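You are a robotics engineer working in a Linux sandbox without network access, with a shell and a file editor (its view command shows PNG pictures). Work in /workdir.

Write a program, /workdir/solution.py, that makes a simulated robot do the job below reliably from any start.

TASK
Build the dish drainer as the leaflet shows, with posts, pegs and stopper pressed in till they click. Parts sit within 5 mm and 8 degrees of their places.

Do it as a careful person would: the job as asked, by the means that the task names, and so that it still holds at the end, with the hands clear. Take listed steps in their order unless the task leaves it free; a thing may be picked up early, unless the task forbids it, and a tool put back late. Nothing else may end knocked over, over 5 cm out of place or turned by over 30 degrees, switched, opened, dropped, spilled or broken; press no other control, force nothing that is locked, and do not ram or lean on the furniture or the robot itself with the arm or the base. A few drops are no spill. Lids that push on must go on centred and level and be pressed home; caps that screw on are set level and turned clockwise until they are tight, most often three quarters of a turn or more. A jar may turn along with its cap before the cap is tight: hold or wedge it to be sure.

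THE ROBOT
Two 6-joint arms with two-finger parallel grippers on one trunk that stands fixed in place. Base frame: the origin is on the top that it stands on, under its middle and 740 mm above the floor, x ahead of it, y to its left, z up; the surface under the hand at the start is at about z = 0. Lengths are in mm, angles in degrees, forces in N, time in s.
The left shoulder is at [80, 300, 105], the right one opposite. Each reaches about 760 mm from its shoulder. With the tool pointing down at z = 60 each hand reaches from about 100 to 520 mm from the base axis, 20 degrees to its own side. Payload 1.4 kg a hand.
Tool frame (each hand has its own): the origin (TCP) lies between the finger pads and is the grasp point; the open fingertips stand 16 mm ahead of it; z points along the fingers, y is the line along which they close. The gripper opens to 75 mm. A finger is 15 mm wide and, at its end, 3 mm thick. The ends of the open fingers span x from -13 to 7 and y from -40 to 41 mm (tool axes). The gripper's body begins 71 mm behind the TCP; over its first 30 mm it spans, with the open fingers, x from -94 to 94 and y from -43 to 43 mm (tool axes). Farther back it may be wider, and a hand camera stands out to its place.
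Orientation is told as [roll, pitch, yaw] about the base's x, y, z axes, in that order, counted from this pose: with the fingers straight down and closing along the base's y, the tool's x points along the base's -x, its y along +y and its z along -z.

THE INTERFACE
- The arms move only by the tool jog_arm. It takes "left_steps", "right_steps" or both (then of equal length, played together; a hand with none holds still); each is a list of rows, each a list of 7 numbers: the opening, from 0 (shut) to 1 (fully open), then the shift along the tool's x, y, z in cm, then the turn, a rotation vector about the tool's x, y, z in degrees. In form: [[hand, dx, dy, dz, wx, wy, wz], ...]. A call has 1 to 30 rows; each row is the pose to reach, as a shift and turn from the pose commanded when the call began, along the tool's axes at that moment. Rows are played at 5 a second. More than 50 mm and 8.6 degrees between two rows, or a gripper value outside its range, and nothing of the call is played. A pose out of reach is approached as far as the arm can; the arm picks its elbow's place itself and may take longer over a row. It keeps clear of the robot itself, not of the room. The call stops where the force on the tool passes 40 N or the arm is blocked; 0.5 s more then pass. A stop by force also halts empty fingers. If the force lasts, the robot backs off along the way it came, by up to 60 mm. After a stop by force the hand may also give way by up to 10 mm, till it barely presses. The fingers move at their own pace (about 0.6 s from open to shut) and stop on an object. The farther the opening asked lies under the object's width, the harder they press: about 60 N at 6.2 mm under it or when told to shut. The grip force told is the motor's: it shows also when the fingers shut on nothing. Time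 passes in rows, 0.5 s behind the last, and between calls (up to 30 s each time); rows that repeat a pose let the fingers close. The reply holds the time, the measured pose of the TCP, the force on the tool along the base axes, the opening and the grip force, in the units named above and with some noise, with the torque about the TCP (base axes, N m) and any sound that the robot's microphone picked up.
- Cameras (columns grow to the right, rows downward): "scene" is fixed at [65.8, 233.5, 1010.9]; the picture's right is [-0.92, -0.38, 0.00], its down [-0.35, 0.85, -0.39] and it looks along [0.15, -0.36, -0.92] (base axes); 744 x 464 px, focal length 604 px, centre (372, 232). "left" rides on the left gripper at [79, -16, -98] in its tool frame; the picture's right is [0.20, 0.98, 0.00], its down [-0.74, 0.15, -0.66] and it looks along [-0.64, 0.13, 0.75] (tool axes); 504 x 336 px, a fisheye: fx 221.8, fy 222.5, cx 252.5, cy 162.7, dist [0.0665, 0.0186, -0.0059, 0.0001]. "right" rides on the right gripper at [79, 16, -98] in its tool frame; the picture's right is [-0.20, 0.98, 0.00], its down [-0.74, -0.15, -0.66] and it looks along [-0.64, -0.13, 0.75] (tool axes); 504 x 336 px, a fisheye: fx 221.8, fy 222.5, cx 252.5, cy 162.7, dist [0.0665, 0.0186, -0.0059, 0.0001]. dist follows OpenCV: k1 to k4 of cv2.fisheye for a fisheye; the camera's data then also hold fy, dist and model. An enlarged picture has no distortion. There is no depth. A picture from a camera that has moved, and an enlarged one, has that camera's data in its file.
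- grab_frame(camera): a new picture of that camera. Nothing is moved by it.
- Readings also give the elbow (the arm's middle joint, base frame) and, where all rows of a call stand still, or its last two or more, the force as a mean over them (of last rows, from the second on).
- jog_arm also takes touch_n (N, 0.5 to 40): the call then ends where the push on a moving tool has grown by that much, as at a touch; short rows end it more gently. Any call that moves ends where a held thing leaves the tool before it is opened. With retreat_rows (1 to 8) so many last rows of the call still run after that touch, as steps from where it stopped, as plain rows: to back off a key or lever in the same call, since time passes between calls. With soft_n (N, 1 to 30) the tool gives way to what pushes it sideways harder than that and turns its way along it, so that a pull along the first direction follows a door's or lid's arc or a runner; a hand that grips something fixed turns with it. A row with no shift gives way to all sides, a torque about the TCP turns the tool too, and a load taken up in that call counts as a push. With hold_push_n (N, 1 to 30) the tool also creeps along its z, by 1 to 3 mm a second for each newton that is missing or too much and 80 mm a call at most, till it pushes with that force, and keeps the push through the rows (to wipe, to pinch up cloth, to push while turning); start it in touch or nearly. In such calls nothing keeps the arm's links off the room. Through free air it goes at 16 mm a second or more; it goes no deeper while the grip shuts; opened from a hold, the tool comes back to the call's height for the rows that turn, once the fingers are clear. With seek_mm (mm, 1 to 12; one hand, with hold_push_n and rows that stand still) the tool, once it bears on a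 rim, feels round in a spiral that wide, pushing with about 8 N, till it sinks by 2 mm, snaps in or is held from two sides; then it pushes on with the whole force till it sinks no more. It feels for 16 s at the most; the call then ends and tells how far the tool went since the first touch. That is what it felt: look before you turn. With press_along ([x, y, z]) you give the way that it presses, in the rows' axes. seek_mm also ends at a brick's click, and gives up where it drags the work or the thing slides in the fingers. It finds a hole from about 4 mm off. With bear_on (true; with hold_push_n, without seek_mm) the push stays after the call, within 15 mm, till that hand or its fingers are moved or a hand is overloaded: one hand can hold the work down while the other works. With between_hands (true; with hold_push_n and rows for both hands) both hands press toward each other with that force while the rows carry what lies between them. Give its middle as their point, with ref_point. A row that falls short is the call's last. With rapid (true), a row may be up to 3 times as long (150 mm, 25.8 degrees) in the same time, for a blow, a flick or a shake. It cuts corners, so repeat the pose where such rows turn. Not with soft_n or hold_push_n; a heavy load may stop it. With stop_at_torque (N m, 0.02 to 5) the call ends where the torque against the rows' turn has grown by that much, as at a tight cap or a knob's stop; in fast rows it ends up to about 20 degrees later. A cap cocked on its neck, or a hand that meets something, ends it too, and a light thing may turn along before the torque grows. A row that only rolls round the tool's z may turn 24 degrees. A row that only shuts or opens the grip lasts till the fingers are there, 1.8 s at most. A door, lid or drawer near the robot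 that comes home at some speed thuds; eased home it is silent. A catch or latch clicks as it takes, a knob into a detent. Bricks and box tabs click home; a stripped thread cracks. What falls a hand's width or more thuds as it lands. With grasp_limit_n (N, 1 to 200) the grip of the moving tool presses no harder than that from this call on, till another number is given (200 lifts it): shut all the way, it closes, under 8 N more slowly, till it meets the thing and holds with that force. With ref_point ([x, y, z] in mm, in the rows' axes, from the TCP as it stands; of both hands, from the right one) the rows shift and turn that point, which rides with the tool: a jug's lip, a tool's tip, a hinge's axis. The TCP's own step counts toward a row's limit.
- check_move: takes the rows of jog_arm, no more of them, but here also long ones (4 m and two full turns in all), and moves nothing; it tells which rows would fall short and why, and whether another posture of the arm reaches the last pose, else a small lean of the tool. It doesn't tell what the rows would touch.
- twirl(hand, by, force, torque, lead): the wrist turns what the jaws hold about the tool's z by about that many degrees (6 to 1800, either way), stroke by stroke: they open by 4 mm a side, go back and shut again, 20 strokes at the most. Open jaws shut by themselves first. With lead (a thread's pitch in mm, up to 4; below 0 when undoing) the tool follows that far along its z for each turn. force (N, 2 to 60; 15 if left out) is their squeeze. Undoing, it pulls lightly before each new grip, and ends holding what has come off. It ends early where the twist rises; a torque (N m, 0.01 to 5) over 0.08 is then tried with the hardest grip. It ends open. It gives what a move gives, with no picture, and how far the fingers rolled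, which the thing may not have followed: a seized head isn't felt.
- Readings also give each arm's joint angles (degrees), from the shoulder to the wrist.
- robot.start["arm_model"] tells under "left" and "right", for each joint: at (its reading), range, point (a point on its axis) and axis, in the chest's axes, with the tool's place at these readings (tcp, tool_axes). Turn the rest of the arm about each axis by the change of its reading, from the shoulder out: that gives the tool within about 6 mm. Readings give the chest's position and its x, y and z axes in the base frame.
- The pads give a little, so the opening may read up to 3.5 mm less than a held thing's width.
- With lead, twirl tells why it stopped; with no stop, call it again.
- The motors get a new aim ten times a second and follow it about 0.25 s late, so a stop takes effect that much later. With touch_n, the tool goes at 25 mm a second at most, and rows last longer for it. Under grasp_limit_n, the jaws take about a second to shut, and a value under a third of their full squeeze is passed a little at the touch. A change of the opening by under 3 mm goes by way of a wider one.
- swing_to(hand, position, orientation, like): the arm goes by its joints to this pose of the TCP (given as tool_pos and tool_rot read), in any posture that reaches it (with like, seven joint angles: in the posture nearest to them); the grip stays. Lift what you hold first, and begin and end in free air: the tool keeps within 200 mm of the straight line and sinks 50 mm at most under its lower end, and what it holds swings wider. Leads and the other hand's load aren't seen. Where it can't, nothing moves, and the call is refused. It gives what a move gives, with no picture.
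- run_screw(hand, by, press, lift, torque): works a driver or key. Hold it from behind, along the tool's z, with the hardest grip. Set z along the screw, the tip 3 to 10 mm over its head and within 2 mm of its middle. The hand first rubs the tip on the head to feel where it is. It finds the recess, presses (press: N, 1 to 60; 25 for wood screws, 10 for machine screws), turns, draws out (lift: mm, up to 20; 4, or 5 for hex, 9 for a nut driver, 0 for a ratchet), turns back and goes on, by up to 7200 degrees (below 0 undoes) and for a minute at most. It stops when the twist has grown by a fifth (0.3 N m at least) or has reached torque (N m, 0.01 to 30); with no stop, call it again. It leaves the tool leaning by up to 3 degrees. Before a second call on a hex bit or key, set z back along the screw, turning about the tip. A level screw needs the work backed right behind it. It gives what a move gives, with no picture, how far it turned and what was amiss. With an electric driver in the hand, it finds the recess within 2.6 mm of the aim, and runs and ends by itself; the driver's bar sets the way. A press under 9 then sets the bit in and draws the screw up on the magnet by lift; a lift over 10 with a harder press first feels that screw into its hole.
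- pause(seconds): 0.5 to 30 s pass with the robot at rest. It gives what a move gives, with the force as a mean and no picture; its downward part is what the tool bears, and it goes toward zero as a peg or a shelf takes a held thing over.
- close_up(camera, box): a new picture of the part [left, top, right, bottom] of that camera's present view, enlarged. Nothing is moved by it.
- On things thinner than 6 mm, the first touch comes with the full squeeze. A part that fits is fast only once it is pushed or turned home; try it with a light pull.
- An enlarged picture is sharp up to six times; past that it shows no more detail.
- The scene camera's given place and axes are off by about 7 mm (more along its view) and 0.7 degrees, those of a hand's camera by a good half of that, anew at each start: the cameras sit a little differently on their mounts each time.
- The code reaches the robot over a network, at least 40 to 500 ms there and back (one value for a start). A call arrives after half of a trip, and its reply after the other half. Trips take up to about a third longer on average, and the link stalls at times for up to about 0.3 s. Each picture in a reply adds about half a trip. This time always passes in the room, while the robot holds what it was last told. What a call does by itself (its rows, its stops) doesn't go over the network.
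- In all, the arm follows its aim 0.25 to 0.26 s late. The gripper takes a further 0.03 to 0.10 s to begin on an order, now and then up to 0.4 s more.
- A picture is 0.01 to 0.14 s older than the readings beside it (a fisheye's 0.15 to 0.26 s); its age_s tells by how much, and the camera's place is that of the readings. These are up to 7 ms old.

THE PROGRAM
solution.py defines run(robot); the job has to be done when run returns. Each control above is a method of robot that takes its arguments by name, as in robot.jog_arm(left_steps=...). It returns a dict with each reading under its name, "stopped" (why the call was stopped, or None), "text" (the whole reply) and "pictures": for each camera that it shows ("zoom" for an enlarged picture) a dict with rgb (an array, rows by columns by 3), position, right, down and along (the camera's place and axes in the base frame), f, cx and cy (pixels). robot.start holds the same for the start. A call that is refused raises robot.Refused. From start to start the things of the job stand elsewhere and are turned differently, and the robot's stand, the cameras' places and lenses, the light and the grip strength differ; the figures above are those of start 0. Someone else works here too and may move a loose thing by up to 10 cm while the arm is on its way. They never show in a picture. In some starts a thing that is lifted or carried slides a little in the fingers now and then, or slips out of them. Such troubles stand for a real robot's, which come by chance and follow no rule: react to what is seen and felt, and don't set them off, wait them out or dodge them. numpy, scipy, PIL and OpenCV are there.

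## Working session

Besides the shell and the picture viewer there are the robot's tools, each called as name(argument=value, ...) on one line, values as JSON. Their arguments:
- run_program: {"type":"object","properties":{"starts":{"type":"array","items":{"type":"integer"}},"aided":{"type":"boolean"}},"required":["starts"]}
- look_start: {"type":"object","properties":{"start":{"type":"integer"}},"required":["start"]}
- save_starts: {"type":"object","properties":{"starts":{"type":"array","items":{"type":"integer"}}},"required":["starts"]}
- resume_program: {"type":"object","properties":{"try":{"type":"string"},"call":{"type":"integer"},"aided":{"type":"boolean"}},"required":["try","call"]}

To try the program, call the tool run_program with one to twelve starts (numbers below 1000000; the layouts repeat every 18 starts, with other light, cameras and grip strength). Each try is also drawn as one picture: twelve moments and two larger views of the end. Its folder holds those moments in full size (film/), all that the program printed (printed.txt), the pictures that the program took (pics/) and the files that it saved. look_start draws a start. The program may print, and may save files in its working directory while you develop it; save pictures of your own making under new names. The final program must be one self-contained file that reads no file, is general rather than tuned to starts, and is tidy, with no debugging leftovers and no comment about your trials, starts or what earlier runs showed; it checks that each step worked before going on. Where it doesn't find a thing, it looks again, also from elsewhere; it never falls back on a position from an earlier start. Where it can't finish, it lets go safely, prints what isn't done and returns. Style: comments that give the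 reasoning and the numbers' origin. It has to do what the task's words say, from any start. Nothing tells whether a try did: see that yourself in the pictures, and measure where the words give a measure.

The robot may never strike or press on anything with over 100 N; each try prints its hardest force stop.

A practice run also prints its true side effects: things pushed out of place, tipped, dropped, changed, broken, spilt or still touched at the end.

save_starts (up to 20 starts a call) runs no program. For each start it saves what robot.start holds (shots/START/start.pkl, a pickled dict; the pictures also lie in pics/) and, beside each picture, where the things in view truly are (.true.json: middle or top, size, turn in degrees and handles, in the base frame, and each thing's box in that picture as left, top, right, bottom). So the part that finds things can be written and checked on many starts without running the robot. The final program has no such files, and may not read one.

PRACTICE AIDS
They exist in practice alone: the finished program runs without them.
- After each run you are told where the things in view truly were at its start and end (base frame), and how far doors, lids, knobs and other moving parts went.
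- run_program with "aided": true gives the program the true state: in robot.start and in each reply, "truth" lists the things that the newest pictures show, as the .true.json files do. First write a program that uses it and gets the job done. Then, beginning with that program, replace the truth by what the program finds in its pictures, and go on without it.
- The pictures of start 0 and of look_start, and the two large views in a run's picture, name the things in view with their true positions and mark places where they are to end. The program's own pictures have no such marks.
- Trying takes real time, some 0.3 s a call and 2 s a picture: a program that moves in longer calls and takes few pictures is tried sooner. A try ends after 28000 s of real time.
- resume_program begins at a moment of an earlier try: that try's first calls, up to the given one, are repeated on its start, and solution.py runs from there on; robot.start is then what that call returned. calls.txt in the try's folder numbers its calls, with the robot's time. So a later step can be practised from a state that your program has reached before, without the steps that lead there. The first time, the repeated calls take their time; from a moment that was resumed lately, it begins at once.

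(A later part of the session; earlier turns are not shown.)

```bash
cd /workdir && cat src/a_base.py src/h_hand.py src/i_look.py
```

```text
import copy
import math
from functools import cache, cached_property

import numpy as np
import cv2
from scipy.linalg import block_diag
from scipy.spatial.distance import cdist
from scipy.spatial.transform import Rotation

# ---------------------------------------------------------------- rigid motions


def rot(vec):
    """Rotation matrix of a rotation vector in radians."""
    return cv2.Rodrigues(np.asarray(vec, float).reshape(3, 1))[0]


def rotvec(R):
    v = 0.5 * np.array([R[2, 1] - R[1, 2], R[0, 2] - R[2, 0], R[1, 0] - R[0, 1]])
    sine, cosine = math.sqrt(v @ v), 0.5 * (R[0, 0] + R[1, 1] + R[2, 2] - 1)
    if cosine < -0.9:  # near half a turn, v loses the axis
        return Rotation.from_matrix(R[:3, :3]).as_rotvec()
    return v * math.atan2(sine, cosine) / max(sine, 1e-15)


def pose(p=(0, 0, 0), R=None):
    T = np.eye(4)
    T[:3, 3] = p
    if R is not None:
        T[:3, :3] = R
    return T


def inv(T):
    return pose(-T[:3, :3].T @ T[:3, 3], T[:3, :3].T)


def apply(T, pts):
    return np.asarray(pts, float) @ T[:3, :3].T + T[:3, 3]


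def rz(deg):
    return rot([0, 0, math.radians(deg)])


def ry(deg):
    return rot([0, math.radians(deg), 0])


def rx(deg):
    return rot([math.radians(deg), 0, 0])


def flat(x, y, yaw=0.0, z=0.0):
    """Pose of an upright thing."""
    return pose([x, y, z], rz(yaw))


def yaw_of(T):
    return math.degrees(math.atan2(T[1, 0], T[0, 0]))


def wrap(deg, period=360.0):
    return (deg + period / 2) % period - period / 2


def unit(v):
    v = np.asarray(v, float)
    return v / np.maximum(np.linalg.norm(v, axis=-1, keepdims=True), 1e-9)


def gap(A, B):
    """Distance (mm) and angle (degrees) between two poses."""
    return (float(np.linalg.norm(A[:3, 3] - B[:3, 3])),
            math.degrees(np.linalg.norm(rotvec(A[:3, :3].T @ B[:3, :3]))))


def blend(A, B, s):
    R = A[:3, :3] @ rot(s * rotvec(A[:3, :3].T @ B[:3, :3]))
    return pose(A[:3, 3] + s * (B[:3, 3] - A[:3, 3]), R)


def raised(T, dz):
    return pose([0, 0, dz]) @ T


DOWN = np.diag([-1.0, 1.0, -1.0])  # the tool's axes at roll = pitch = yaw = 0


def read_pose(reply, hand):
    R = Rotation.from_euler('xyz', reply[hand + '_tool_rot'], degrees=True).as_matrix()
    return pose(reply[hand + '_tool_pos'], R @ DOWN)


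def tool_pose(p, yaw, lean=0.0):
    """Tool at p with its back towards heading `yaw`; `lean` swings the fingers that way."""
    return pose(p, rz(yaw) @ ry(-lean) @ DOWN)


# ---------------------------------------------------------------- moving a hand

class Trouble(Exception):
    """A step didn't work; the text says why."""


class DeadEnd(Trouble):
    """Trying again would end in the same way."""


class Hand:
    """Drives one arm to true poses, making up for its errors and for the friction in its joints."""

    RUN_UP = np.radians([0.5, 0.35, 0.5, 0.8, 0.9, 1.2])  # more than each joint's friction and play

    def __init__(self, robot, world, name):
        self.robot, self.world, self.name, self.arm = robot, world, name, world.arms[name]
        self.command = self.arm.read   # rows count from the commanded pose, so it is kept track of
        self.grip, self.grasp = 75.0, None
        # A joint comes to rest short of its command by bias + way * band; both are learnt on the way.
        self.way, self.bias = np.zeros(6), np.zeros(6)
        self.band = np.radians([0.12, 0.2, 0.25, 0.4, 0.38, 0.6])
        self.reply, self.clicks = robot.start, 0

    def call(self, control, **args):
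        try:
            self.reply = getattr(self.robot, control)(**args)
        except self.robot.Refused as why:
            raise Trouble(str(why)) from why
        self.world.absorb(self.reply)
        self.clicks += 'snap' in self.reply['text'] or 'click' in self.reply['text']
        return self.reply

    def force(self):
        return np.array(self.reply[self.name + '_ft_force'])

    def play(self, poses, **options):
        """Plays commanded poses as rows; returns why the robot stopped, or None."""
        for k in range(0, len(poses), 30):
            steps = [inv(self.command) @ T for T in poses[k:k + 30]]
            rows = [[self.grip / 75, *(D[:3, 3] / 10), *np.degrees(rotvec(D))] for D in steps]
            reply = self.call('jog_arm', **{self.name + '_steps': np.array(rows).tolist()}, **options)
            stopped = reply['stopped'] or ('out of reach' if 'out of reach' in reply['text'] else None)
            self.command = poses[k + len(steps) - 1]
            if stopped and not options:
                log('  STOP', brief(reply['text']))  # dbg
                self.anchor()
            self.check_load()
            if stopped:
                return stopped
        return None

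    def check_load(self):
        """Shut fingers that have lost their part close all the way."""
        part = self.arm.held
        if part and self.grip == 0 and self.arm.opening < self.grasp.width / 4:
            self.arm.held = None
            part.lose()
            raise Trouble('the %s slipped out of the fingers' % part.kind)

    def anchor(self):
        """After a push or a stop the commanded pose is unknown; a swing on the spot sets it anew."""
        T = self.arm.read
        try:
            self.call('swing_to', hand=self.name, position=T[:3, 3].tolist(),
                      orientation=Rotation.from_matrix(T[:3, :3] @ DOWN).as_euler('xyz', degrees=True).tolist(),
                      like=list(self.reply[self.name + '_joint angles']))
        except Trouble:  # refused; after a stop the command is the reading anyway
            log('  swing refused')  # dbg
            pass
        self.command = T

    def follow(self, path, rest=4):
        """Goes through true postures, one a row, and comes to rest at the last."""
        arm, poses, goals = self.arm, [], []
        last, moved = arm.true_angles(), np.zeros(6, bool)
        for q in path:
            going = np.abs(q - last) > math.radians(0.03)
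            self.way, last, moved = np.where(going, np.sign(q - last), self.way), np.where(going, q, last), moved | going
            goals.append(arm.reading_for(q, self.way))
            aim = goals[-1] + self.bias + self.way * self.band
            T = links(arm.base, aim)[6]
            before = poses[-1] if poses else self.command
            shift, turn = gap(before, T)
            n = int(max(shift / 45, turn / 8)) + 1  # a row may be 50 mm and 8.6 degrees
            poses += [blend(before, T, (k + 1) / n) for k in range(n)]
        if len(goals) > 2:
            arm.pass_through(goals[len(goals) // 2])
            arm.pass_through(goals[-1] - self.way * math.radians(0.3) * moved)
        stopped = self.play(poses + poses[-1:] * rest)
        if stopped:
            raise Trouble(stopped)
        lag = goals[-1] - arm.q
        if rest >= 4: log('   lag', np.degrees(lag), self.way * moved, 'band', np.degrees(self.band), 'bias', np.degrees(self.bias), self.force())  # dbg
        if rest >= 4 and np.abs(lag).max() > math.radians(2.5):  # friction makes for 1 degree at the most
            raise Trouble('something holds the %s arm back' % self.name)
        if rest >= 4 and np.linalg.norm(self.force()) < 5:  # in touch, the lag tells nothing about friction
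            surprise = np.clip(lag, -0.01, 0.01) * moved
            self.bias += 0.35 * surprise
            self.band = np.clip(self.band + 0.2 * self.way * surprise, 0.0005, 0.025)

    def straight(self, A, B, step):
        """True postures along the straight line from A to B, both included."""
        shift, turn = gap(A, B)
        n = int(max(shift, 3 * turn) / step) + 1
        path = angles(self.arm.base, np.array([blend(A, B, k / n) for k in range(n + 1)]))
        if leeway(self.arm.reading_for(path[1:])).min() < -3:
            raise Trouble('out of reach')
        return path

    def line(self, T, step=10.0, rest=4):
        self.follow(self.straight(self.arm.pose(), T, step)[1:], rest)

    def approach(self, A, B, step=8.0):
        """Goes to A and on to B. Friction holds a joint short of its aim, so each gets a run-up from a known side."""
        path = self.straight(A, B, min(step, 0.6 * gap(A, B)[0]))
        travel = path[-1] - path[0]
        way = np.where(travel < -0.25 * self.RUN_UP, -1, 1)
        path[:2] -= np.outer([1, 0.5], way * np.maximum(self.RUN_UP - way * travel, 0))
        self.follow([*self.straight(self.arm.pose(), A, 12)[1:-1], path[0], *path])

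    def rise(self, height):
        arm = self.arm
        more = height - arm.pose()[2, 3]
        if more > 0:
            self.follow(Room(self.world, arm).way_up(arm.true_angles(), more, max(self.grip, arm.opening)), rest=0)

    def withdraw(self):
        """Gets up and away from wherever a step has failed."""
        arm = self.arm
        self.anchor()
        try:
            if self.grip == 0 and not arm.held:
                self.fingers(min(arm.opening + 10, 75))
            if arm.pose()[2, 3] < (180 if arm.held else 140):
                self.line(raised(arm.pose(), 35) if arm.held else arm.pose() @ pose((0, 0, -35)), rest=0)
        except Trouble:  # the part is gone, or the arm is at a limit; it can still rise in some other way
            pass
        self.rise(210 if arm.held else 190)

    def travel(self, goal, rest=4):
        """Moves to the true posture `goal` round all that is in the way, more slowly where it is tight."""
        arm = self.arm
        legs = Room(self.world, arm).route(arm.true_angles(), goal, max(self.grip, arm.opening), arm.load())
        if legs is None:
            raise Trouble('no free way for the %s arm' % self.name)
        path = []
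        for q, gaps in legs:
            T = links(arm.base, q)[6]
            pace = np.clip(0.9 * np.array([gaps[max(k - 6, 0):k + 8].min() for k in range(len(q))]), 10, 36)
            rows = [max(d / v, a / 7, 60 * np.abs(b).max() / 8)
                    for (d, a), v, b in zip(map(gap, T, T[1:]), pace, np.diff(q, axis=0))]
            clock = np.r_[0, np.cumsum(rows)]
            ticks = np.linspace(0, clock[-1], int(clock[-1]) + 2)[1:]
            path += list(np.stack([np.interp(ticks, clock, q[:, j]) for j in range(6)], 1))
            path += path[-1:] * (2 if gaps[-1] < FAR else 0)  # the arm trails its command and would cut the corner
        self.follow(path, rest)

    def downward(self, give=0.0):
        """The true way down, in the axes of the rows; `give` slants it by that share of the wrist's lean."""
        arm = self.arm
        lever = links(arm.base, arm.true_angles())[3][:3, 3] - arm.pose()[:3, 3]
        step = 12 * unit(lever * [give, give, -1] if give else [0, 0, -1])
        lower = arm.reading_for(angles(arm.base, pose(step) @ arm.pose()), arm.way)
        return unit(self.command[:3, :3].T @ (links(arm.base, lower)[6] - arm.read)[:3, 3])

    def sink(self, depth):
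        """Goes straight down, or till it touches. It leaves the sideways aim alone, so that no joint has to turn back."""
        down = self.downward()
        poses = [self.command @ pose(d * down) for d in np.linspace(0, depth, int(abs(depth) / 4) + 2)[1:]]
        if self.play(poses + poses[-1:] * 3, touch_n=12):  # well over what the joints' friction feigns
            self.anchor()

    def push(self, force, rows, **options):
        """Presses down with that force. Under a hard push a leaning wrist yields outward, which would drag the tray."""
        along = self.downward(0.5 if force > 15 else 0.0)
        self.play([self.command] * rows, hold_push_n=force, press_along=along.tolist(), **options)

    def fingers(self, opening):
        self.grip = opening
        self.play([self.command] * 2)

    def let_go(self):
        self.arm.held = None
        self.fingers(self.grasp.opening)


# ---------------------------------------------------------------- looking

NUDGED = spread((1.5, 1.5, 0.1), (0.05, 0.05, 0.5))  # how far a thing shifts as it is worked on
STRAYED = spread((7, 7, 2), (0.5, 0.5, 4))           # how far round its place a picture is searched
GRIPPED = spread((0.9, 0.4, 1.1), (2.0, 0.6, 0.6))   # a part in the fingers, in the tool's axes
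SLID = spread((4, 1, 5), (3, 8, 2))                  # the same, if it has slid


def in_hand(cov, part):
    """A covariance along the tool's axes, for the part that the tool holds. The pads keep a rail from rolling."""
    firm = np.diag([1, 1, 1, 0.25 if part.kind in RAILS else 1, 1, 1])
    return moved_to(firm @ cov @ firm, inv(part.relative()))


class Lookout:
    """Takes pictures, moves the hands' cameras to good views, and keeps the belief up to date."""

    def __init__(self, robot):
        self.robot, self.world = robot, World(robot.start)
        self.hands = {name: Hand(robot, self.world, name) for name in BASES}
        self.views = 0  # seeds the choice of views, so that a second look comes from elsewhere

    def other(self, hand):
        return next(h for h in self.hands.values() if h is not hand)

    def park(self, hand, heading=None, way=None):
        """Draws a hand in, clear of the other arm and of the `way` that one is about to go."""
        postures = self.world.other(hand.arm).true_angles()[None] if way is None else way
        try:
            hand.travel(parking(self.world, hand.arm, heading, postures), rest=0)
        except Trouble:  # it stays where it is, and the other arm's routes go round it
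            log(' park failed', sys.exc_info()[1])  # dbg
            pass

    def go(self, hand, q):
        """Travels to a posture. The other arm steps out of the way, unless it holds something."""
        arm, other = hand.arm, self.other(hand)
        way = np.linspace(arm.true_angles(), q, 5)
        if not other.arm.held and arm_gap(other.arm, other.arm.true_angles()[None], arm, way)[0] < 70:
            self.park(other, way=way)
        hand.travel(q)

    def draw_near(self, hand, goal, thing):
        """Travels to the tool pose goal() by that thing; if that is tight for what is known, with a look from above first."""
        arm = hand.arm
        q = angles(arm.base, goal())
        doubt = self.world.doubt(arm, q, thing)
        room, opening = Room(self.world, arm, other_arm=False), max(hand.grip, arm.opening)
        log(' near', round(doubt, 1), round(room.gaps(q[None], opening, arm.load()).min(), 1))  # dbg
        if room.gaps(q[None], opening, arm.load()).min() < 4 * doubt - 3:
            self.go(hand, room.way_up(q, 45, opening)[-1])
            self.correct(self.look(hand.name))
        self.go(hand, angles(arm.base, goal()))

    def look(self, camera):
        pic = self.robot.grab_frame(camera=camera)['pictures'][camera]
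        arm = self.world.arms.get(camera)
        if arm:  # the arm may have crept on since its last reading
            arm.absorb(View.placed(pic) @ inv(arm.camera.local))
        shot = Shot(self.world, camera, pic)
        keep(self, shot, pic)  # dbg
        return shot

    def zoom(self, shot, point, size):
        """A close-up of a picture just taken, which shows `size` mm round that point."""
        half = max(size * shot.view.f[0] / np.linalg.norm(point - shot.pose()[:3, 3]), 35)
        middle = np.clip(shot.pixels(point), half, [shot.view.w - half, shot.view.h - half])
        box = [int(v) for v in np.r_[middle - half, middle + half]]
        pic = self.robot.close_up(camera=shot.name, box=box)['pictures']['zoom']
        close = Shot(self.world, shot.name, pic, shot)
        keep(self, close, pic)  # dbg
        return close

    def view(self, point, distance=380.0, hands=None, unlike=None):
        """A picture of that point from whichever free hand gets the better view; None if neither gets there."""
        self.views += 1
        options = [(vantage(self.world, hand.arm, point, self.views, distance, unlike), hand)
                   for hand in hands or self.hands.values() if not hand.arm.held]
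        for _, q, hand in sorted([(*found, hand) for found, hand in options if found], key=lambda option: option[0]):
            try:
                self.go(hand, q)
                if hand.grip < 75:  # out of the picture's middle
                    hand.fingers(75.0)
                return self.look(hand.name)
            except Trouble:
                log(' view failed', sys.exc_info()[1])  # dbg
                continue
        return None

    def observe(self, shot, thing, wider=None, along=(), least=0.45):
        """Corrects the belief by the thing's edges; `wider` is how far it may have strayed meanwhile."""
        world = self.world
        fit = world.match(shot, thing, along=along)
        if wider is not None and (fit.share < 0.75 or thing.kind in RAILS):
            other = world.match(shot, thing, wider, along)
            # A rail that has shifted lengthwise still matches in all but its ends.
            needed = 0.05 if thing.kind in RAILS else 0.12
            if other.share > max(fit.share + needed, least) and other.count > max(fit.count + 3, 14) and other.surprise < 20:
                log('  WIDER', thing.kind, round(fit.share, 2), fit.count)  # dbg
                thing.loosen(wider)
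                fit = other
        before = inv(shot.pose()) @ thing.pose()  # dbg
        if fit.shows(least):
            world.accept(shot, thing, fit)
        log('  see', shot.name, thing.kind, round(fit.share, 2), fit.count, twist(before, fit.T) * [1, 1, 1, 57, 57, 57], thing.pose()[:3, 3], fit.shows(least))  # dbg
        return fit

    def observe_loose(self, shot, thing, least=0.45):
        """The same for a thing on the table, with what stands in it."""
        return self.observe(shot, thing, level(STRAYED, thing.pose()), self.world.standing_in(thing), least)

    def in_sight(self, shot, thing):
        corners = np.vstack(thing.shape.pieces)
        return shot.shows(apply(thing.pose(), np.vstack([corners, (corners + corners.mean(0)) / 2]))).mean()

    def landmarks(self, shot, least):
        """The things on the table of which the picture should show that share."""
        return [t for t in self.world.loose() if t.known and t is not self.world.leaflet and self.in_sight(shot, t) > least]

    def correct(self, shot, but=None):
        """Corrects the camera's arm, and the things, by all that is in sight."""
        for thing in self.landmarks(shot, 0.4):
            if thing is not but:
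                self.observe(shot, thing, along=self.world.standing_in(thing), least=0.5)

    def review(self, shot, but=(), reach=2000.0):
        """Notices which of the things within reach of the camera have been moved."""
        for thing in self.landmarks(shot, 0.6):
            if thing not in but and gap(thing.pose(), shot.pose())[0] < reach:
                fit = self.world.match(shot, thing, along=self.world.standing_in(thing))
                if fit.share < 0.6: log('  review', shot.name, thing.kind, round(fit.share, 2), fit.total)  # dbg
                if fit.share < 0.45 and self.observe_loose(shot, thing, 0.6).denies():
                    log('  LOST', thing.kind)  # dbg
                    thing.lose()

    def missing(self):
        return [t for t in self.world.loose() if not t.known and not t.given_up]

    def take_stock(self, shot):
        """Corrects the known things by this picture, and looks for the others in it."""
        world, failed = self.world, set()
        self.correct(shot)
        find_jars(world, shot)
        for thing in self.missing():
            # The leaflet is found by the tray, and its pictures could pass for the smaller parts.
            needs = {'leaflet': world.tray, 'stopper': world.leaflet, 'short rail': world.leaflet}.get(thing.kind)
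            if thing.astray:
                search_stray(world, shot, thing)
            elif needs not in self.missing() and thing.kind not in failed and not search(world, shot, thing):
                failed.add(thing.kind)
        show(self, shot)  # dbg

    def overview(self, scene=None):
        """A scene picture of the whole table: the arms step aside twice."""
        for headings in ({'left': 40, 'right': 70}, {'right': -50, 'left': -10}):
            for name, heading in headings.items():
                self.park(self.hands[name], heading)
            shot = self.look('scene')
            scene = shot.fill_from(scene) if scene else shot
        return scene

    def least_seen(self, sought, doubt):
        """The middle of the piece of table where the sought thing most likely is, given what was seen of each."""
        world, x, y = self.world, GRID[..., 0], GRID[..., 1]
        free = (x > -40) & (x < 560) & (y > world.right_edge() + 10) & (y < min([jar[1] for jar in world.jars] + [380]))
        likely = 0.02 + (sought.last is not None and np.exp(-((GRID - sought.last[:2, 3]) ** 2).sum(-1) / 150 ** 2))
        things = [] if sought.astray else world.known()  # a dropped part may lie on other things
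        solids = FEET['left'] + FEET['right'] + MAST + [s for t in things for s in placed(t.kind, t.pose())]
        free[free] = solid_gaps(np.c_[GRID[free], np.full(free.sum(), 10.0), np.zeros(free.sum())], solids) > 5
        blurred = cv2.GaussianBlur(doubt * free * likely, (0, 0), 40 / CELL)
        return np.r_[GRID[np.unravel_index((blurred * free).argmax(), x.shape)], 10]

    def look_round(self, scene):
        """Takes stock in a scene picture, then looks from above at hints, or where least was seen, till nothing is missing."""
        world, doubt, shot = self.world, np.ones(GRID.shape[:2]), scene
        for turn in range(20):
            if shot:
                strays = [t for t in self.missing() if t.astray]
                self.take_stock(shot)
                close = 1.0 if shot is scene else np.linalg.norm(GRID - shot.pose()[:2, 3], axis=-1) < 330
                doubt *= 1 - (0.6 if strays else 0.9) * close * from_above(shot, unexplained(world, shot), 10)
            world.leaflet.given_up |= turn == 8  # it is then kept clear of wherever it could be
            if not self.missing():
                return
            sought = max(self.missing(), key=lambda t: t.hint[0])
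            if sought.hint[1] is not None and turn % 3 != 2:
                at, sought.hint = sought.hint[1], (0.0, None)
            else:
                at = self.least_seen(sought, doubt)
            log(' look at', at, [t.kind for t in self.missing()])  # dbg
            doubt *= 1 - 0.6 * (np.linalg.norm(GRID - at[:2], axis=-1) < 70)
            shot = self.view(at, 280.0 if sought.astray and sought.kind != 'long rail' else 380.0,
                             unlike=sought.shots[0].pose()[:3, 3] if sought.shots else None)
        lost = self.missing()
        for thing in lost:
            thing.given_up = True
        raise Trouble('not found: ' + ', '.join(t.kind for t in lost))

    def survey(self):
        world = self.world
        for name in BASES:
            world.calibrate(Shot(world, name, self.robot.start['pictures'][name]))
        scene = Shot(world, 'scene', self.robot.start['pictures']['scene'])
        find_jars(world, scene)
        find_wall(world, scene)
        for hand in self.hands.values():  # up, before anything is known of what stands round the hands
            hand.rise(190)
        scene = self.overview(scene)
        find_jars(world, scene)
        find_wall(world, scene)
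        self.look_round(scene)
        # Each arm's errors are learnt from a safe height before it goes down.
        for name, thing in (('left', world.holder), ('right', world.tray)):
            shot = self.view(thing.pose()[:3, 3] - [30, 0, 0], hands=[self.hands[name]])
            if shot:
                self.take_stock(shot)
```

```bash
cd /workdir && cat src/c_parts.py src/f_find.py
```

```text
# ---------------------------------------------------------------- the kit
# All sizes are in mm, measured in close-ups. A part's origin is the middle of its foot, z is up.
# On the tray, x runs along its length towards the cups.

TRAY_TOP = 21.0   # top of the sockets and of the two hole strips
TRAY_CORNERS = [(sx * 143.0, sy * 83.0) for sx in (1, -1) for sy in (1, -1)]
TRAY_BOSSES = [(51.0, y) for y in (48.0, 0.0, -48.0)]
TRAY_SLOTS = [-118.0 + 27.0 * i for i in range(6)]
TRAY_POCKETS = [(104.0, 34.0), (104.0, -34.0)]
LEG = 40.0        # half the distance between a hoop's legs
PLUG = 14.0       # length of the plug under a post, a peg, the stopper or a hoop's leg
SHOULDER = 61.0   # height of a seated post's shoulder, which carries the rails
PIN_TOP = 92.0
RAIL = 14.0       # a rail's height; it is 18 wide
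LEAFLET_LEAN = 31.5
JAR_LID = 105.0   # mean height of the lids of the neighbouring kit's jars
BENCH = 785.0     # from those jars to the wall on the right
HOLDER_PLACES = [flat(-132 + 44 * i, 0, z=7) for i in range(7)]  # one empty hole, four posts, two pegs
RACK_PLACES = [flat(-90 + 36 * i, 0, z=7) for i in range(6)]
# The leaflet's steps 2 to 8. The hoops go in from the right, so that the hand has room on its left.
SEATS = ([('stopper', flat(*TRAY_BOSSES[1], z=7))]
         + [('hoop', flat(x, 0, z=7)) for x in TRAY_SLOTS[::-1]]
         + [('post', flat(*at, z=7)) for at in TRAY_CORNERS]
         + [('peg', flat(*at, z=7)) for at in TRAY_BOSSES[::2]]
         + [('cup', flat(*at, z=5)) for at in TRAY_POCKETS]
         + [('long rail', flat(0, y, 0, SHOULDER)) for y in (83, -83)]
         + [('short rail', flat(x, 0, 90, SHOULDER + RAIL)) for x in (143, -143)])
# How far each part goes down from where it meets its hole or pin.
DEPTH = {'stopper': PLUG, 'post': PLUG, 'peg': PLUG, 'hoop': PLUG, 'cup': 12.0,
         'long rail': PIN_TOP - SHOULDER, 'short rail': PIN_TOP - SHOULDER - RAIL}
PLUGGED = ('stopper', 'post', 'peg')
RAILS = {'long rail': 308.0, 'short rail': 188.0}  # lengths; the holes are 11 from the ends
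STEADY = ('cup', *RAILS)  # these can be stood on the table
# The points that have to find a hole or a pin, and how far off they may be: the hole's mouth less the tip.
TIPS = {kind: np.zeros((1, 3)) for kind in PLUGGED}
TIPS.update({'hoop': np.array([[0, LEG, 0], [0, -LEG, 0]]), 'cup': np.array([[20, 24, 0], [-20, -24, 0]])})
TIPS.update({kind: np.array([[s * (length / 2 - 11), 0, 0] for s in (1, -1)]) for kind, length in RAILS.items()})
CATCH = {'stopper': 2.2, 'post': 2.2, 'peg': 2.2, 'hoop': 1.6, 'cup': 1.4, 'long rail': 2.3, 'short rail': 2.3}
# How a part stands in its hole or on its pins: a hoop may lean sideways, a cup may turn a little.
IN_HOLE = {kind: spread((0.4, 0.4, 0.3), (0.7, 0.7, 0)) for kind in PLUGGED}
IN_HOLE.update({'hoop': spread((0.4, 0.35, 0.3), (0.25, 2.5, 0.4)), 'cup': spread((1.2, 1.2, 0.3), (0.4, 0.4, 2))})
CLICKED = spread((0.15, 0.15, 0.1), (0.2, 0.2, 0))
IN_HOLE.update({kind: spread((0.6, 0.6, 0.4), (1.0, 0.3, 0.3)) for kind in RAILS})


def lying(height, middle, turn):
    """A part turned over, with the point `middle` up its axis at that height above the origin."""
    return pose((0, 0, height), turn) @ pose((0, 0, -middle))


# The ways in which a part comes to rest after a fall.
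FALLEN = {
    'stopper': [lying(10, 20, ry(100.4)), lying(19, 19, ry(180))],
    'post': [lying(8, 42, ry(90))], 'peg': [lying(7.9, 53, ry(91))], 'hoop': [lying(5, 42, ry(90))],
    'cup': [lying(22, 40, ry(88)), lying(26, 40, ry(88) @ rz(90)), lying(40, 40, ry(180))],
    **dict.fromkeys(RAILS, [lying(9, RAIL / 2, rx(90))]),
}


def tray_shape():
    faces = []
    for y in (LEG, -LEG):
        faces.append(oblong(79.5, 9, TRAY_TOP, at=(-50.5, y)))
        faces += [ring(4.5, TRAY_TOP, at=(x, y))[::-1] for x in TRAY_SLOTS]
    for at in TRAY_POCKETS:
        faces += [oblong(24.8, 28.8, 16.9, at=at), oblong(22.25, 26.25, 16.9, at=at)[::-1]]
    for at in TRAY_CORNERS + TRAY_BOSSES:
        faces += [ring(10.4, TRAY_TOP, at=at), ring(5.95, TRAY_TOP, at=at)[::-1]]
    hull = np.vstack([oblong(155, 95, 0, 11.5), oblong(159.8, 99.9, 16.5, 11.5)])
    return Shape('teal', [hull], [(face, 'teal top') for face in faces], low=True)


def arch(*half):
    """A hoop's centre line from its one half, given as (y, z) pairs."""
    return np.array([(0, y, z) for y, z in half] + [(0, -y, z) for y, z in half[::-1]], float)


def hoop_shape():
    path = arch((LEG, 15.3), (LEG, 40), (39.9, 52), (37.1, 61), (33, 67.2), (28.2, 71.4), (20, 74.9), (10, 75.5))
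    a = np.arange(12)[:, None] * np.pi / 6
    rings = [p + 4.85 * (np.cos(a) * [1, 0, 0] + np.sin(a) * np.cross(d, [1, 0, 0]))
             for p, d in zip(path, unit(np.gradient(path, axis=0)))]
    tips = [turned((3, 0), (3.7, 2.5), (3.7, 15.3)) + [0, y, 0] for y in (LEG, -LEG)]
    return Shape('white', [np.vstack(rings[i:i + 2]) for i in range(len(rings) - 1)] + tips)


def rail_shape(length, outline):
    holes = [ring(4.85, RAIL, at=(s * (length / 2 - 11), 0))[::-1] for s in (1, -1)]
    faces = [(oblong(length / 2, 8.95, RAIL), 'white')] + [(hole, 'bore') for hole in holes]
    return Shape('white', [block(length / 2, 9, 0, RAIL)], faces, outline)


def rolled_rail_shape(length):
    face = oblong(RAIL / 2, length / 2, 9, at=(RAIL / 2, 0))[:, [1, 2, 0]]
    return Shape('white', [block(length / 2, 9, 0, RAIL)], [(face, 'white')], outline=False, up=1)


def board_shape(hx, hy, height, radius, holes):
    faces = [oblong(hx, hy, height)] + [ring(radius, height, at=at)[::-1] for at in holes]
    return Shape('wood', [block(hx, hy, 0, height)], [(face, 'wood') for face in faces], outline=False, low=True)


def cup_shape():
    wall = np.vstack([oblong(18.7, 22.8, 0, 5), oblong(20.5, 24.6, 2.5, 7), oblong(23.1, 27, 79, 7), oblong(22.1, 26, 80, 6)])
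    return Shape('pink', [wall], [(oblong(20.6, 24.6, 78.8, 5)[::-1], 'pink top')])


PLUG_PIECE = turned((3.8, 0), (5, 1.9), (5, PLUG))
SHAPES = {
    'tray': tray_shape(),
    'rack': board_shape(106, 53, 20, 4.5, [(T[0, 3], y) for T in RACK_PLACES for y in (LEG, -LEG)]),
    'holder': board_shape(150, 18, 21, 5.5, [T[:2, 3] for T in HOLDER_PLACES]),
    'stopper': Shape('black', [PLUG_PIECE, turned((10.5, PLUG), (10.5, 18)), turned((7.2, 18), (7.2, 36), (6, 38))]),
    'hoop': hoop_shape(),
    'post': Shape('yellow', [PLUG_PIECE, turned((8, PLUG), (8, 54)), turned((4.1, 54), (4.1, 82), (2.5, 85))]),
    'peg': Shape('purple', [PLUG_PIECE, turned((8.5, PLUG), (7, 99.5), (6, 103), (2.8, 105.8))]),
    'cup': cup_shape(),
    **{kind: rail_shape(length, True) for kind, length in RAILS.items()},
    # On the table only a rail's upper face shows, as its sides are just as grey.
    **{'laid ' + kind: rail_shape(length, False) for kind, length in RAILS.items()},
    **{'rolled ' + kind: rolled_rail_shape(length) for kind, length in RAILS.items()},
    'jar': Shape('blue', [turned((31, 0), (31, 105), (25, 110))]),
    'leaflet': Shape('paper', [block(0.5, 210, 0, 297) @ ry(LEAFLET_LEAN).T], low=True),  # A3
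}
# What shows of a part that stands in a hole.
SHAPES.update({'sunk ' + kind: Shape(SHAPES[kind].colour,
                                     [np.maximum(p, [-np.inf, -np.inf, DEPTH[kind]]) for p in SHAPES[kind].pieces],
                                     SHAPES[kind].faces) for kind in PLUGGED + ('hoop', 'cup')})


def finger_pieces(opening):
    """The two fingers in the tool's frame, as the hand camera sees them."""
    tip = np.array([[6.4, -0.1, 14.5], [6.3, 3, 15.6], [-5.4, 0, 14.6], [-5, 3.7, 16]])
    waist = np.array([[6.2, 8, -12], [9.7, 1, -12.1], [-29.4, 0.7, -12.1]])
    root = np.array([[-56.8, 3.1, -58], [6, 27.4, -58], [-10.9, 2, -58], [-58.9, 30, -58]])
    return [(np.vstack(p) + [0, opening / 2, 0]) * [1, side, 1]
            for side in (1, -1) for p in ((tip, waist), (waist, root))]


# For keeping clear of them, things are sets of rounded boxes: (pose, half sizes, radius).

def slab(centre, half, r=0.0, R=None):
    return pose(centre, R), np.array(half, float) - r, r


def rod(a, b, r):
    a, b = np.array(a, float), np.array(b, float)
    z = unit(b - a)
    x = unit(np.cross(z, [0.3, 0.9, 0.1]))
    return slab((a + b) / 2, [r, r, r + np.linalg.norm(b - a) / 2], r, np.stack([x, np.cross(z, x), z], 1))


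def rods(path, r):
    return [rod(a, b, r) for a, b in zip(path, path[1:])]


SOLIDS = {
    'tray': [slab((0, 0, 2), (158, 98, 2))]
            + [slab((104 + s * 23.5, 0, 9), (1.5, 63, 8)) for s in (1, -1)]  # the pockets' walls
            + [slab((104, y, 9), (25, half, 8)) for y, half in ((61.5, 1.5), (0, 8), (-61.5, 1.5))]
            + [slab((*at, 11), (10.4, 10.4, 10), 5) for at in TRAY_CORNERS + TRAY_BOSSES]
            + [piece for s in (1, -1) for piece in (slab((s * 157.5, 0, 9), (2.5, 100, 8)),
                                                    slab((0, s * 97.5, 9), (160, 2.5, 8)),
                                                    slab((-50.5, s * LEG, 11), (79.5, 9, 10)))],
    'rack': [slab((0, 0, 10), (106, 53, 10))],
    'holder': [slab((0, 0, 10.5), (150, 18, 10.5))],
    'stopper': [rod((0, 0, 5), (0, 0, 12), 5), rod((0, 0, 20), (0, 0, 31), 7.2)]
               + rods(ring(8.5, 16, 8)[[*range(8), 0]], 2),
    'hoop': rods(arch((LEG, 5), (LEG, 55), (33, 68), (20, 75)), 5),
    'post': [rod((0, 0, 5), (0, 0, 12), 5), rod((0, 0, 20), (0, 0, 48), 8), rod((0, 0, 54), (0, 0, 81), 4)],
    'peg': [rod((0, 0, 5), (0, 0, 12), 5), rod((0, 0, 20), (0, 0, 98), 8)],
    'cup': [slab((s * 21.5, 0, 40), (1.5, 27, 40), 1.5) for s in (1, -1)]
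           + [slab((0, s * 25.5, 40), (23, 1.5, 40), 1.5) for s in (1, -1)],
    **{kind: [slab((0, 0, 7), (length / 2, 9, 7), 3)] for kind, length in RAILS.items()},
    'jar': [slab((0, 0, 50), (19, 32, 62), 12, rz(turn)) for turn in (0, 60, 120)],
    'leaflet': [slab(ry(LEAFLET_LEAN) @ [20, 0, 150], (22, 212, 150), 0, ry(LEAFLET_LEAN))],
}


# ---------------------------------------------------------------- finding things
# A picture is laid flat onto the table, where a thing's footprint is sought by its colour. Each
# such guess then has to pass a fit of the thing's edges.

CELL = 3.0
GRID = np.stack(np.meshgrid(np.arange(-150, 750, CELL), np.arange(-900, 650, CELL), indexing='ij'), -1)
ON_TABLE = spread((40, 40, 0.2), (0.1, 0.1, 20))
LYING = spread((7, 7, 1), (0.7, 0.7, 6))
TUMBLED = spread((7, 7, 8), (9, 9, 8))
APART = spread(0.7, 0.3)  # how far two cameras disagree about a pose
CLOSE = 400.0  # from this near, a picture tells whether a part stands in a hole
LEAST_SHARE = {'leaflet': 0.5, 'rack': 0.45, 'holder': 0.42, 'long rail': 0.75, 'short rail': 0.75}


def from_above(shot, image, z):
    """The image laid onto the level z; 0 where that level isn't seen, or only at a flat angle."""
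    points = np.dstack([GRID, np.full(GRID.shape[:2], float(z))])
    steep = unit(points - shot.pose()[:3, 3])[..., 2] < -0.3
    return look_up(image.astype(np.float32), shot.pixels(points)) * (shot.shows(points) & steep)


def unexplained(world, shot, colour=None):
    """The pixels that neither the robot nor a known thing (of that colour, if one is given) accounts for."""
    mask = shot.blocked.astype(np.uint8)
    back = inv(shot.pose())
    robot = Shape('black', [apply(T, block(h[0] + r, h[1] + r, -h[2] - r, h[2] + r))
                            for T, h, r in FEET['left'] + FEET['right'] + MAST[1:]] + [turned((52, 0), (52, 40))])
    shapes = [(t.shape, t.pose()) for t in world.known() if colour is None or t.shape.colour in (colour, 'paper')]
    shapes += [(SHAPES['jar'], flat(x, y)) for x, y, _ in world.jars]
    for shape, T in shapes + [(robot, np.eye(4))]:
        for _, _, uv in silhouettes(shot.view, shape, back @ T):
            cv2.fillPoly(mask, [uv], 1, shift=4)
            cv2.polylines(mask, [uv], True, 1, 3, shift=4)
    return mask == 0


def colour_from_above(world, shot, colour, z, free):
    top = from_above(shot, shot.view.colour(colour) * free, z) * (GRID[..., 1] < world.left_edge())
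    if colour == 'white':  # the table may shine as brightly, so only brighter than its surroundings counts
        light = from_above(shot, shot.view.img.min(-1), z)
        around = cv2.medianBlur(np.clip(light * 100, 0, 255).astype(np.uint8), 27) / 100
        top *= soft(light / np.maximum(around, 0.4), 1.05, 1.3)
    return top.astype(np.float32)


def footprints(top, shape, rest=np.eye(4), most=3, span=180):
    """Poses at which the shape, resting so and seen from above, fills with the score in `top` and its border doesn't."""
    corners = [apply(rest, piece)[:, :2] for piece in shape.pieces]
    reach = int(max(np.linalg.norm(c, axis=1).max() for c in corners)) + 14
    plan = np.zeros((2 * reach + 1, 2 * reach + 1), np.uint8)  # 1 mm a pixel
    for c in corners:
        cv2.fillPoly(plan, [cv2.convexHull(np.round(c + reach).astype(np.int32))], 1)
    outside = cv2.distanceTransform(1 - plan, cv2.DIST_L2, 3) - cv2.distanceTransform(plan, cv2.DIST_L2, 3)
    n = int(reach / CELL)
    cells = np.stack(np.meshgrid(*[np.arange(-n, n + 1) * CELL] * 2, indexing='ij'), -1)
    best, best_yaw = np.zeros(top.shape, np.float32), np.zeros(top.shape)
    # From one turn to the next, the far ends move by a third of the shape's thickness.
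    for yaw in np.arange(0, span, np.clip(math.degrees(-0.65 * outside.min() / reach), 2, 6)):
        out = look_up(outside, cells @ rz(yaw)[:2, :2] + reach)
        inner, border = soft(out, 1, -2), soft(out, 1, 4) * soft(out, 12, 9)
        score = cv2.filter2D(top, -1, (inner / inner.sum() - 0.6 * border / border.sum()).astype(np.float32),
                             borderType=cv2.BORDER_CONSTANT)
        best_yaw[score > best] = yaw
        best = np.maximum(best, score)
    found, box = [], np.abs(np.vstack(corners)).max(0) + [0, 9]
    while len(found) < most and best.max() > 0.25:
        at = np.unravel_index(best.argmax(), best.shape)
        found.append(flat(*GRID[at], best_yaw[at]))
        best[(np.abs((GRID - GRID[at]) @ found[-1][:2, :2]) < box).all(-1)] = 0
    return found


def patches(shot, score, z, least, most):
    """Middles, on the level z, of the patches whose area as seen (mm²) lies between the bounds."""
    count, _, stats, middles = cv2.connectedComponentsWithStats((score > 0.5).astype(np.uint8))
    found = []
    for k in 1 + np.argsort(-stats[1:, cv2.CC_STAT_AREA])[:60]:
        p = shot.on_level(middles[k], z)
        area = stats[k, cv2.CC_STAT_AREA] * (np.linalg.norm(p - shot.pose()[:3, 3]) / shot.view.f[0]) ** 2
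        if least < area < most and -130 < p[0] < 720 and -900 < p[1] < 650:
            found.append(p)
    return found


def standing_poses(world, shot, kind, free):
    """Where this picture suggests a thing of that kind, standing on the table as it was laid out."""
    view, shape = shot.view, SHAPES[kind]
    if kind == 'leaflet':  # it stands behind the tray
        return [flat(world.tray.pose()[0, 3] + 135, world.tray.pose()[1, 3] + y) for y in (-120, -40, 40, 120)]
    if kind == 'cup':
        return [flat(p[0], p[1], yaw) for p in patches(shot, view.colour('pink') * free, 45, 900, 16000)[:2]
                for yaw in range(0, 180, 30)]
    if kind == 'stopper':
        return [flat(p[0], p[1]) for p in patches(shot, view.colour('black') * free, 22, 170, 1000)
                if world.right_edge() + 5 < p[1] < world.left_edge()][:8]
    if kind in RAILS:
        return footprints(colour_from_above(world, shot, 'white', RAIL, free), shape)
    if kind == 'rack':  # the hoops cut the wood into stripes
        top = cv2.morphologyEx(colour_from_above(world, shot, 'wood', 25, free), cv2.MORPH_CLOSE, np.ones((7, 7), np.uint8))
        return [T @ flat(x, 0) for T in footprints(top, shape, most=1) for x in (0, -30, 30)]
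    if kind in ('tray', 'holder'):
        colours, z = (['teal'], 12) if kind == 'tray' else (['wood', 'yellow', 'purple'], 21)
        top = sum(colour_from_above(world, shot, colour, z, free) for colour in colours)
        return [T @ flat(0, 0, turn) for T in footprints(top, shape, most=2) for turn in (0, 180)]
    return []


def fallen_poses(world, shot, kind, free):
    """Where this picture suggests a part of that kind that has toppled."""
    found = []
    for rest in FALLEN.get(kind, []):
        height = apply(rest, np.vstack(SHAPES[kind].pieces))[:, 2].max()
        top = colour_from_above(world, shot, SHAPES[kind].colour, 0.6 * height, free)
        found += [T @ flat(0, 0, turn) @ rest for T in footprints(top, SHAPES[kind], rest, 2, 360) for turn in (0, 180)]
    return found


def whole(world, shot, thing, T):
    """Whether enough of the thing is in sight at pose T to tell it from look-alikes."""
    if thing.kind in RAILS and T[2, 2] > 0.7:  # rails differ only in length: both holes must show, and white all between
        hole = TIPS[thing.kind][0, 0]
        points = apply(T, [[(x, 0, RAIL) for x in (-hole, *np.linspace(10 - hole, hole - 10, 40), hole)]])
        light = look_up(shot.view.img.min(-1), shot.pixels(points))[0]
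        dips = sorted([light[0] / light[2], light[-1] / light[-3]])  # a far hole is blurred and paler
        return bool(shot.shows(points).all() and dips[0] < 0.8 and dips[1] < 0.9
                    and (np.abs(np.diff(np.log(light[1:-1] + 0.05))) < 0.15).all())
    for part in world.standing_in(thing):  # a row of like parts also fits when it is off by one
        S = inv(shot.pose()) @ T @ part.relative()
        fit = refine(shot.view, Body(part.shape), S, S, spread(0.6, 1.5), (), shot.blocked, (2, 2))
        if fit.share < 0.2 and thing is not world.tray:
            return False
    corners = np.vstack(thing.shape.pieces)
    return shot.shows(apply(T, corners)).mean() > {'leaflet': 0.2, 'tray': 0.45}.get(thing.kind, 0.7)


def search_holes(world, shot, part):
    """A part that was dropped may have fallen into a hole or onto its pins."""
    doubt = IN_HOLE[part.kind] + spread((0, 0, 1.2), 0)  # a plug that hasn't clicked sits higher
    for board, seat in world.free_places(part):
        there = board.pose() @ seat
        if np.linalg.norm((there - part.last)[:2, 3]) < 50 and gap(there, shot.pose())[0] < CLOSE:
            part.put(board, seat, doubt)
            fit = world.match(shot, part)
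            log('  try hole', part.kind, there[:3, 3], round(fit.share, 2), fit.count)  # dbg
            if fit.share > 0.62 and fit.count >= 15:
                world.accept(shot, part, fit)
                part.home = board is world.tray and part.kind not in PLUGGED
                return True
            part.parent, part.local = None, None
    return False


def supposed(world, shot, thing, T, cov):
    """The fit of a thing that is supposed to be near pose T."""
    thing.put(None, T, 0 * cov)
    fit = world.match(shot, thing, along=world.standing_in(thing), cov=cov)
    there = shot.pose() @ fit.T
    if any(t is not thing and t.known and gap(t.pose(), there)[0] < 15 for t in world.all(thing.kind)):
        return Fit(fit.T)  # that is its twin
    return fit


def search(world, shot, thing):
    """Looks for a thing as it was laid out. A likely one that isn't in plain view is noted as a hint."""
    kind, best = thing.kind, None
    doubt = spread((30, 50, 3), (0.7, 1, 2)) if kind == 'leaflet' else spread((7, 7, 4), (0.7, 0.7, 6))
    for T in standing_poses(world, shot, kind, unexplained(world, shot)):
        fit = supposed(world, shot, thing, T, doubt)
        there, merit = shot.pose() @ fit.T, fit.count * fit.share ** 2
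        if fit.share > 0.4: log('  try', kind, T[:3, 3], '->', there[:3, 3], round(yaw_of(there)), round(fit.share, 2), fit.count)  # dbg
        if fit.share <= LEAST_SHARE.get(kind, 0.6) or fit.count < 9:
            continue
        if not whole(world, shot, thing, there):
            thing.hint = max(thing.hint, (merit, thing.middle(there)), key=lambda hint: hint[0])
        elif best is None or merit > best[0]:  # it stays flat on the table, whatever the camera's error makes of it
            best = merit, fit, flat(*there[:2, 3], yaw_of(there))
            if fit.share > 0.85 and kind not in ('cup', 'leaflet'):
                break
    thing.local = None
    if best is not None:
        thing.put(None, best[2], ON_TABLE)
        if kind != 'leaflet':  # only an obstacle, and not measured well enough to correct a camera
            world.accept(shot, thing, best[1])
    return thing.known


def rests(world, part, T):
    """Whether the part at pose T touches something and sinks into nothing."""
    balls = carried(T, part_balls(part.kind))
    solids = FEET['left'] + FEET['right'] + [s for t in world.known() if t is not part for s in placed(t.kind, t.pose())]
    return -4.5 < min((balls[:, 2] - balls[:, 3]).min(), solid_gaps(balls, solids).min()) < 7


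def cross_check(world, part, T, cov, shots):
    """Refines a supposed pose by each picture in turn. Returns it, its covariance, and how each picture fits it."""
    for shot in shots:
        fit = supposed(world, shot, part, T, cov + APART)
        if fit.shows():
            T, cov = shot.pose() @ fit.T, np.linalg.inv(np.linalg.inv(cov + APART) + fit.info)
    return T, cov, [supposed(world, shot, part, T, APART) for shot in shots]


def search_stray(world, shot, part):
    """Looks for a part that may lie in any way. One picture leaves that open, so two from different sides have to agree."""
    if search_holes(world, shot, part):
        return True
    kind, eye, free = part.kind, shot.pose()[:3, 3], unexplained(world, shot, part.shape.colour)
    poses = standing_poses(world, shot, kind, free) + fallen_poses(world, shot, kind, free)
    # It may lie on the table, which is likeliest, or on other things, or be about where it was.
    leads = [(T, level(LYING, T), 1.0) for T in poses] + [(part.last, level(TUMBLED, part.last), 0.85)]
    leads += [(pose((eye - T[:3, 3]) * 14 / eye[2]) @ T, level(TUMBLED, T), 0.85) for T in poses]
    shares = [fit.share * fit.shows(0.55) for fit in (supposed(world, shot, part, T, cov) for T, cov, _ in leads)]
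    fresh = [leads[k] for k in np.argsort([-s * lead[2] for s, lead in zip(shares, leads)])[:6] if shares[k]]
    shots, rated = [shot] + part.shots[:2], []
    for guess, doubt, favour in part.leads + fresh:
        T, cov, fits = cross_check(world, part, guess, doubt, shots)
        seen = [(s, fit) for s, fit in zip(shots, fits) if fit.total >= 10]
        if favour == 1:  # it stays on the table, whatever the cameras' errors make of it
            T = flat(*T[:2, 3], yaw_of(T @ inv(guess)), guess[2, 3]) @ pose(R=guess[:3, :3])
        if seen and rests(world, part, T) and not any(fit.denies() for fit in fits):
            sides = np.array([unit(s.pose()[:3, 3] - T[:3, 3]) for s, fit in seen if fit.shows(0.6)]).reshape(-1, 3)
            sure = (sides @ sides.T < 0.95).any() and any(whole(world, s, part, T) for s, _ in seen)
            rated.append((favour * np.mean([fit.share for _, fit in seen]) + 0.15 * sure, sure, cov, (T, doubt, favour)))
        log('  lead', kind, T[:3, 3], T[:3, 2], favour, [(round(fit.share, 2), fit.total) for fit in fits], rests(world, part, T), rated and rated[-1][3][0] is T and rated[-1][:2])  # dbg
    rated.sort(key=lambda option: -option[0])
    part.local, part.leads = None, [lead for merit, _, _, lead in rated[:3] if merit > 0.5]
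    if part.leads:
        merit, sure, cov, (T, _, _) = rated[0]
        part.shots, part.hint = [shot.frozen()] + part.shots, (merit, part.middle(T))
        if sure:
            part.put(None, T, cov + 2 * APART)
            part.shots, part.leads = [], []
    return part.known


def find_jars(world, shot):
    """The neighbouring kit's jars, by their blue lids."""
    for p in patches(shot, shot.view.colour('blue') * ~shot.blocked, JAR_LID, 1300, 6000):
        if p[0] < 600 and unit(p - shot.pose()[:3, 3])[2] < -0.5:
            world.jar_rays = world.rays_to([jar for jar in world.jars if np.linalg.norm(jar - p) > 50] + [p])


def find_wall(world, shot):
    """The table ends at a wall on the right, about along x. The wall is yellower than the table."""
    img = shot.view.img
    seen = from_above(shot, unexplained(world, shot) & (np.ptp(img, axis=-1) < 0.25 * img.max(-1)), 0) > 0.99
    warmth = from_above(shot, (img[..., 1] - img[..., 2]) / (img[..., 1] + 0.05), 0)
    rows = (GRID[:, 0, 0] > -60) & (GRID[:, 0, 0] < 600)
    x, y = GRID[rows, 0, 0] - 300, GRID[0, 3:-3, 1]
    both = (seen[:, :-6] & seen[:, 6:])[rows] & (y < BASES['right'][1] - 110)
    if world.jars:  # they stand in for the wall's foot where that is hidden
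        expected = np.median(world.jars, 0)[1] - BENCH
        world.wall_rays = world.rays_to([(100, expected + 5, 0), (500, expected + 5, 0)])
        both &= np.abs(y - expected) < 45
    steps = np.clip(warmth[:, :-6] - warmth[:, 6:], -0.05, 0.05)[rows] * both
    best = 0.02 if world.jars else 0.012  # a weaker step may be the table's own mottling
    for slope in np.linspace(-0.04, 0.04, 9):
        columns = np.clip(np.arange(len(y)) + np.round(slope * x / CELL).astype(int)[:, None], 0, len(y) - 1)
        step = np.take_along_axis(steps, columns, 1).sum(0) / (np.take_along_axis(both, columns, 1).sum(0) + 30)
        step *= 1 - 25 * slope ** 2  # a short piece of wall tells little about its direction
        if step.max() > best:
            best = step.max()
            middle = y[(np.abs(y - y[step.argmax()]) < 20) & (step > 0.7 * best)].mean()
            world.wall_rays = world.rays_to([(300 + d, middle + slope * d, 0) for d in (-200, 200)])
    log('  wall', world.wall, best, world.jars)  # dbg
```

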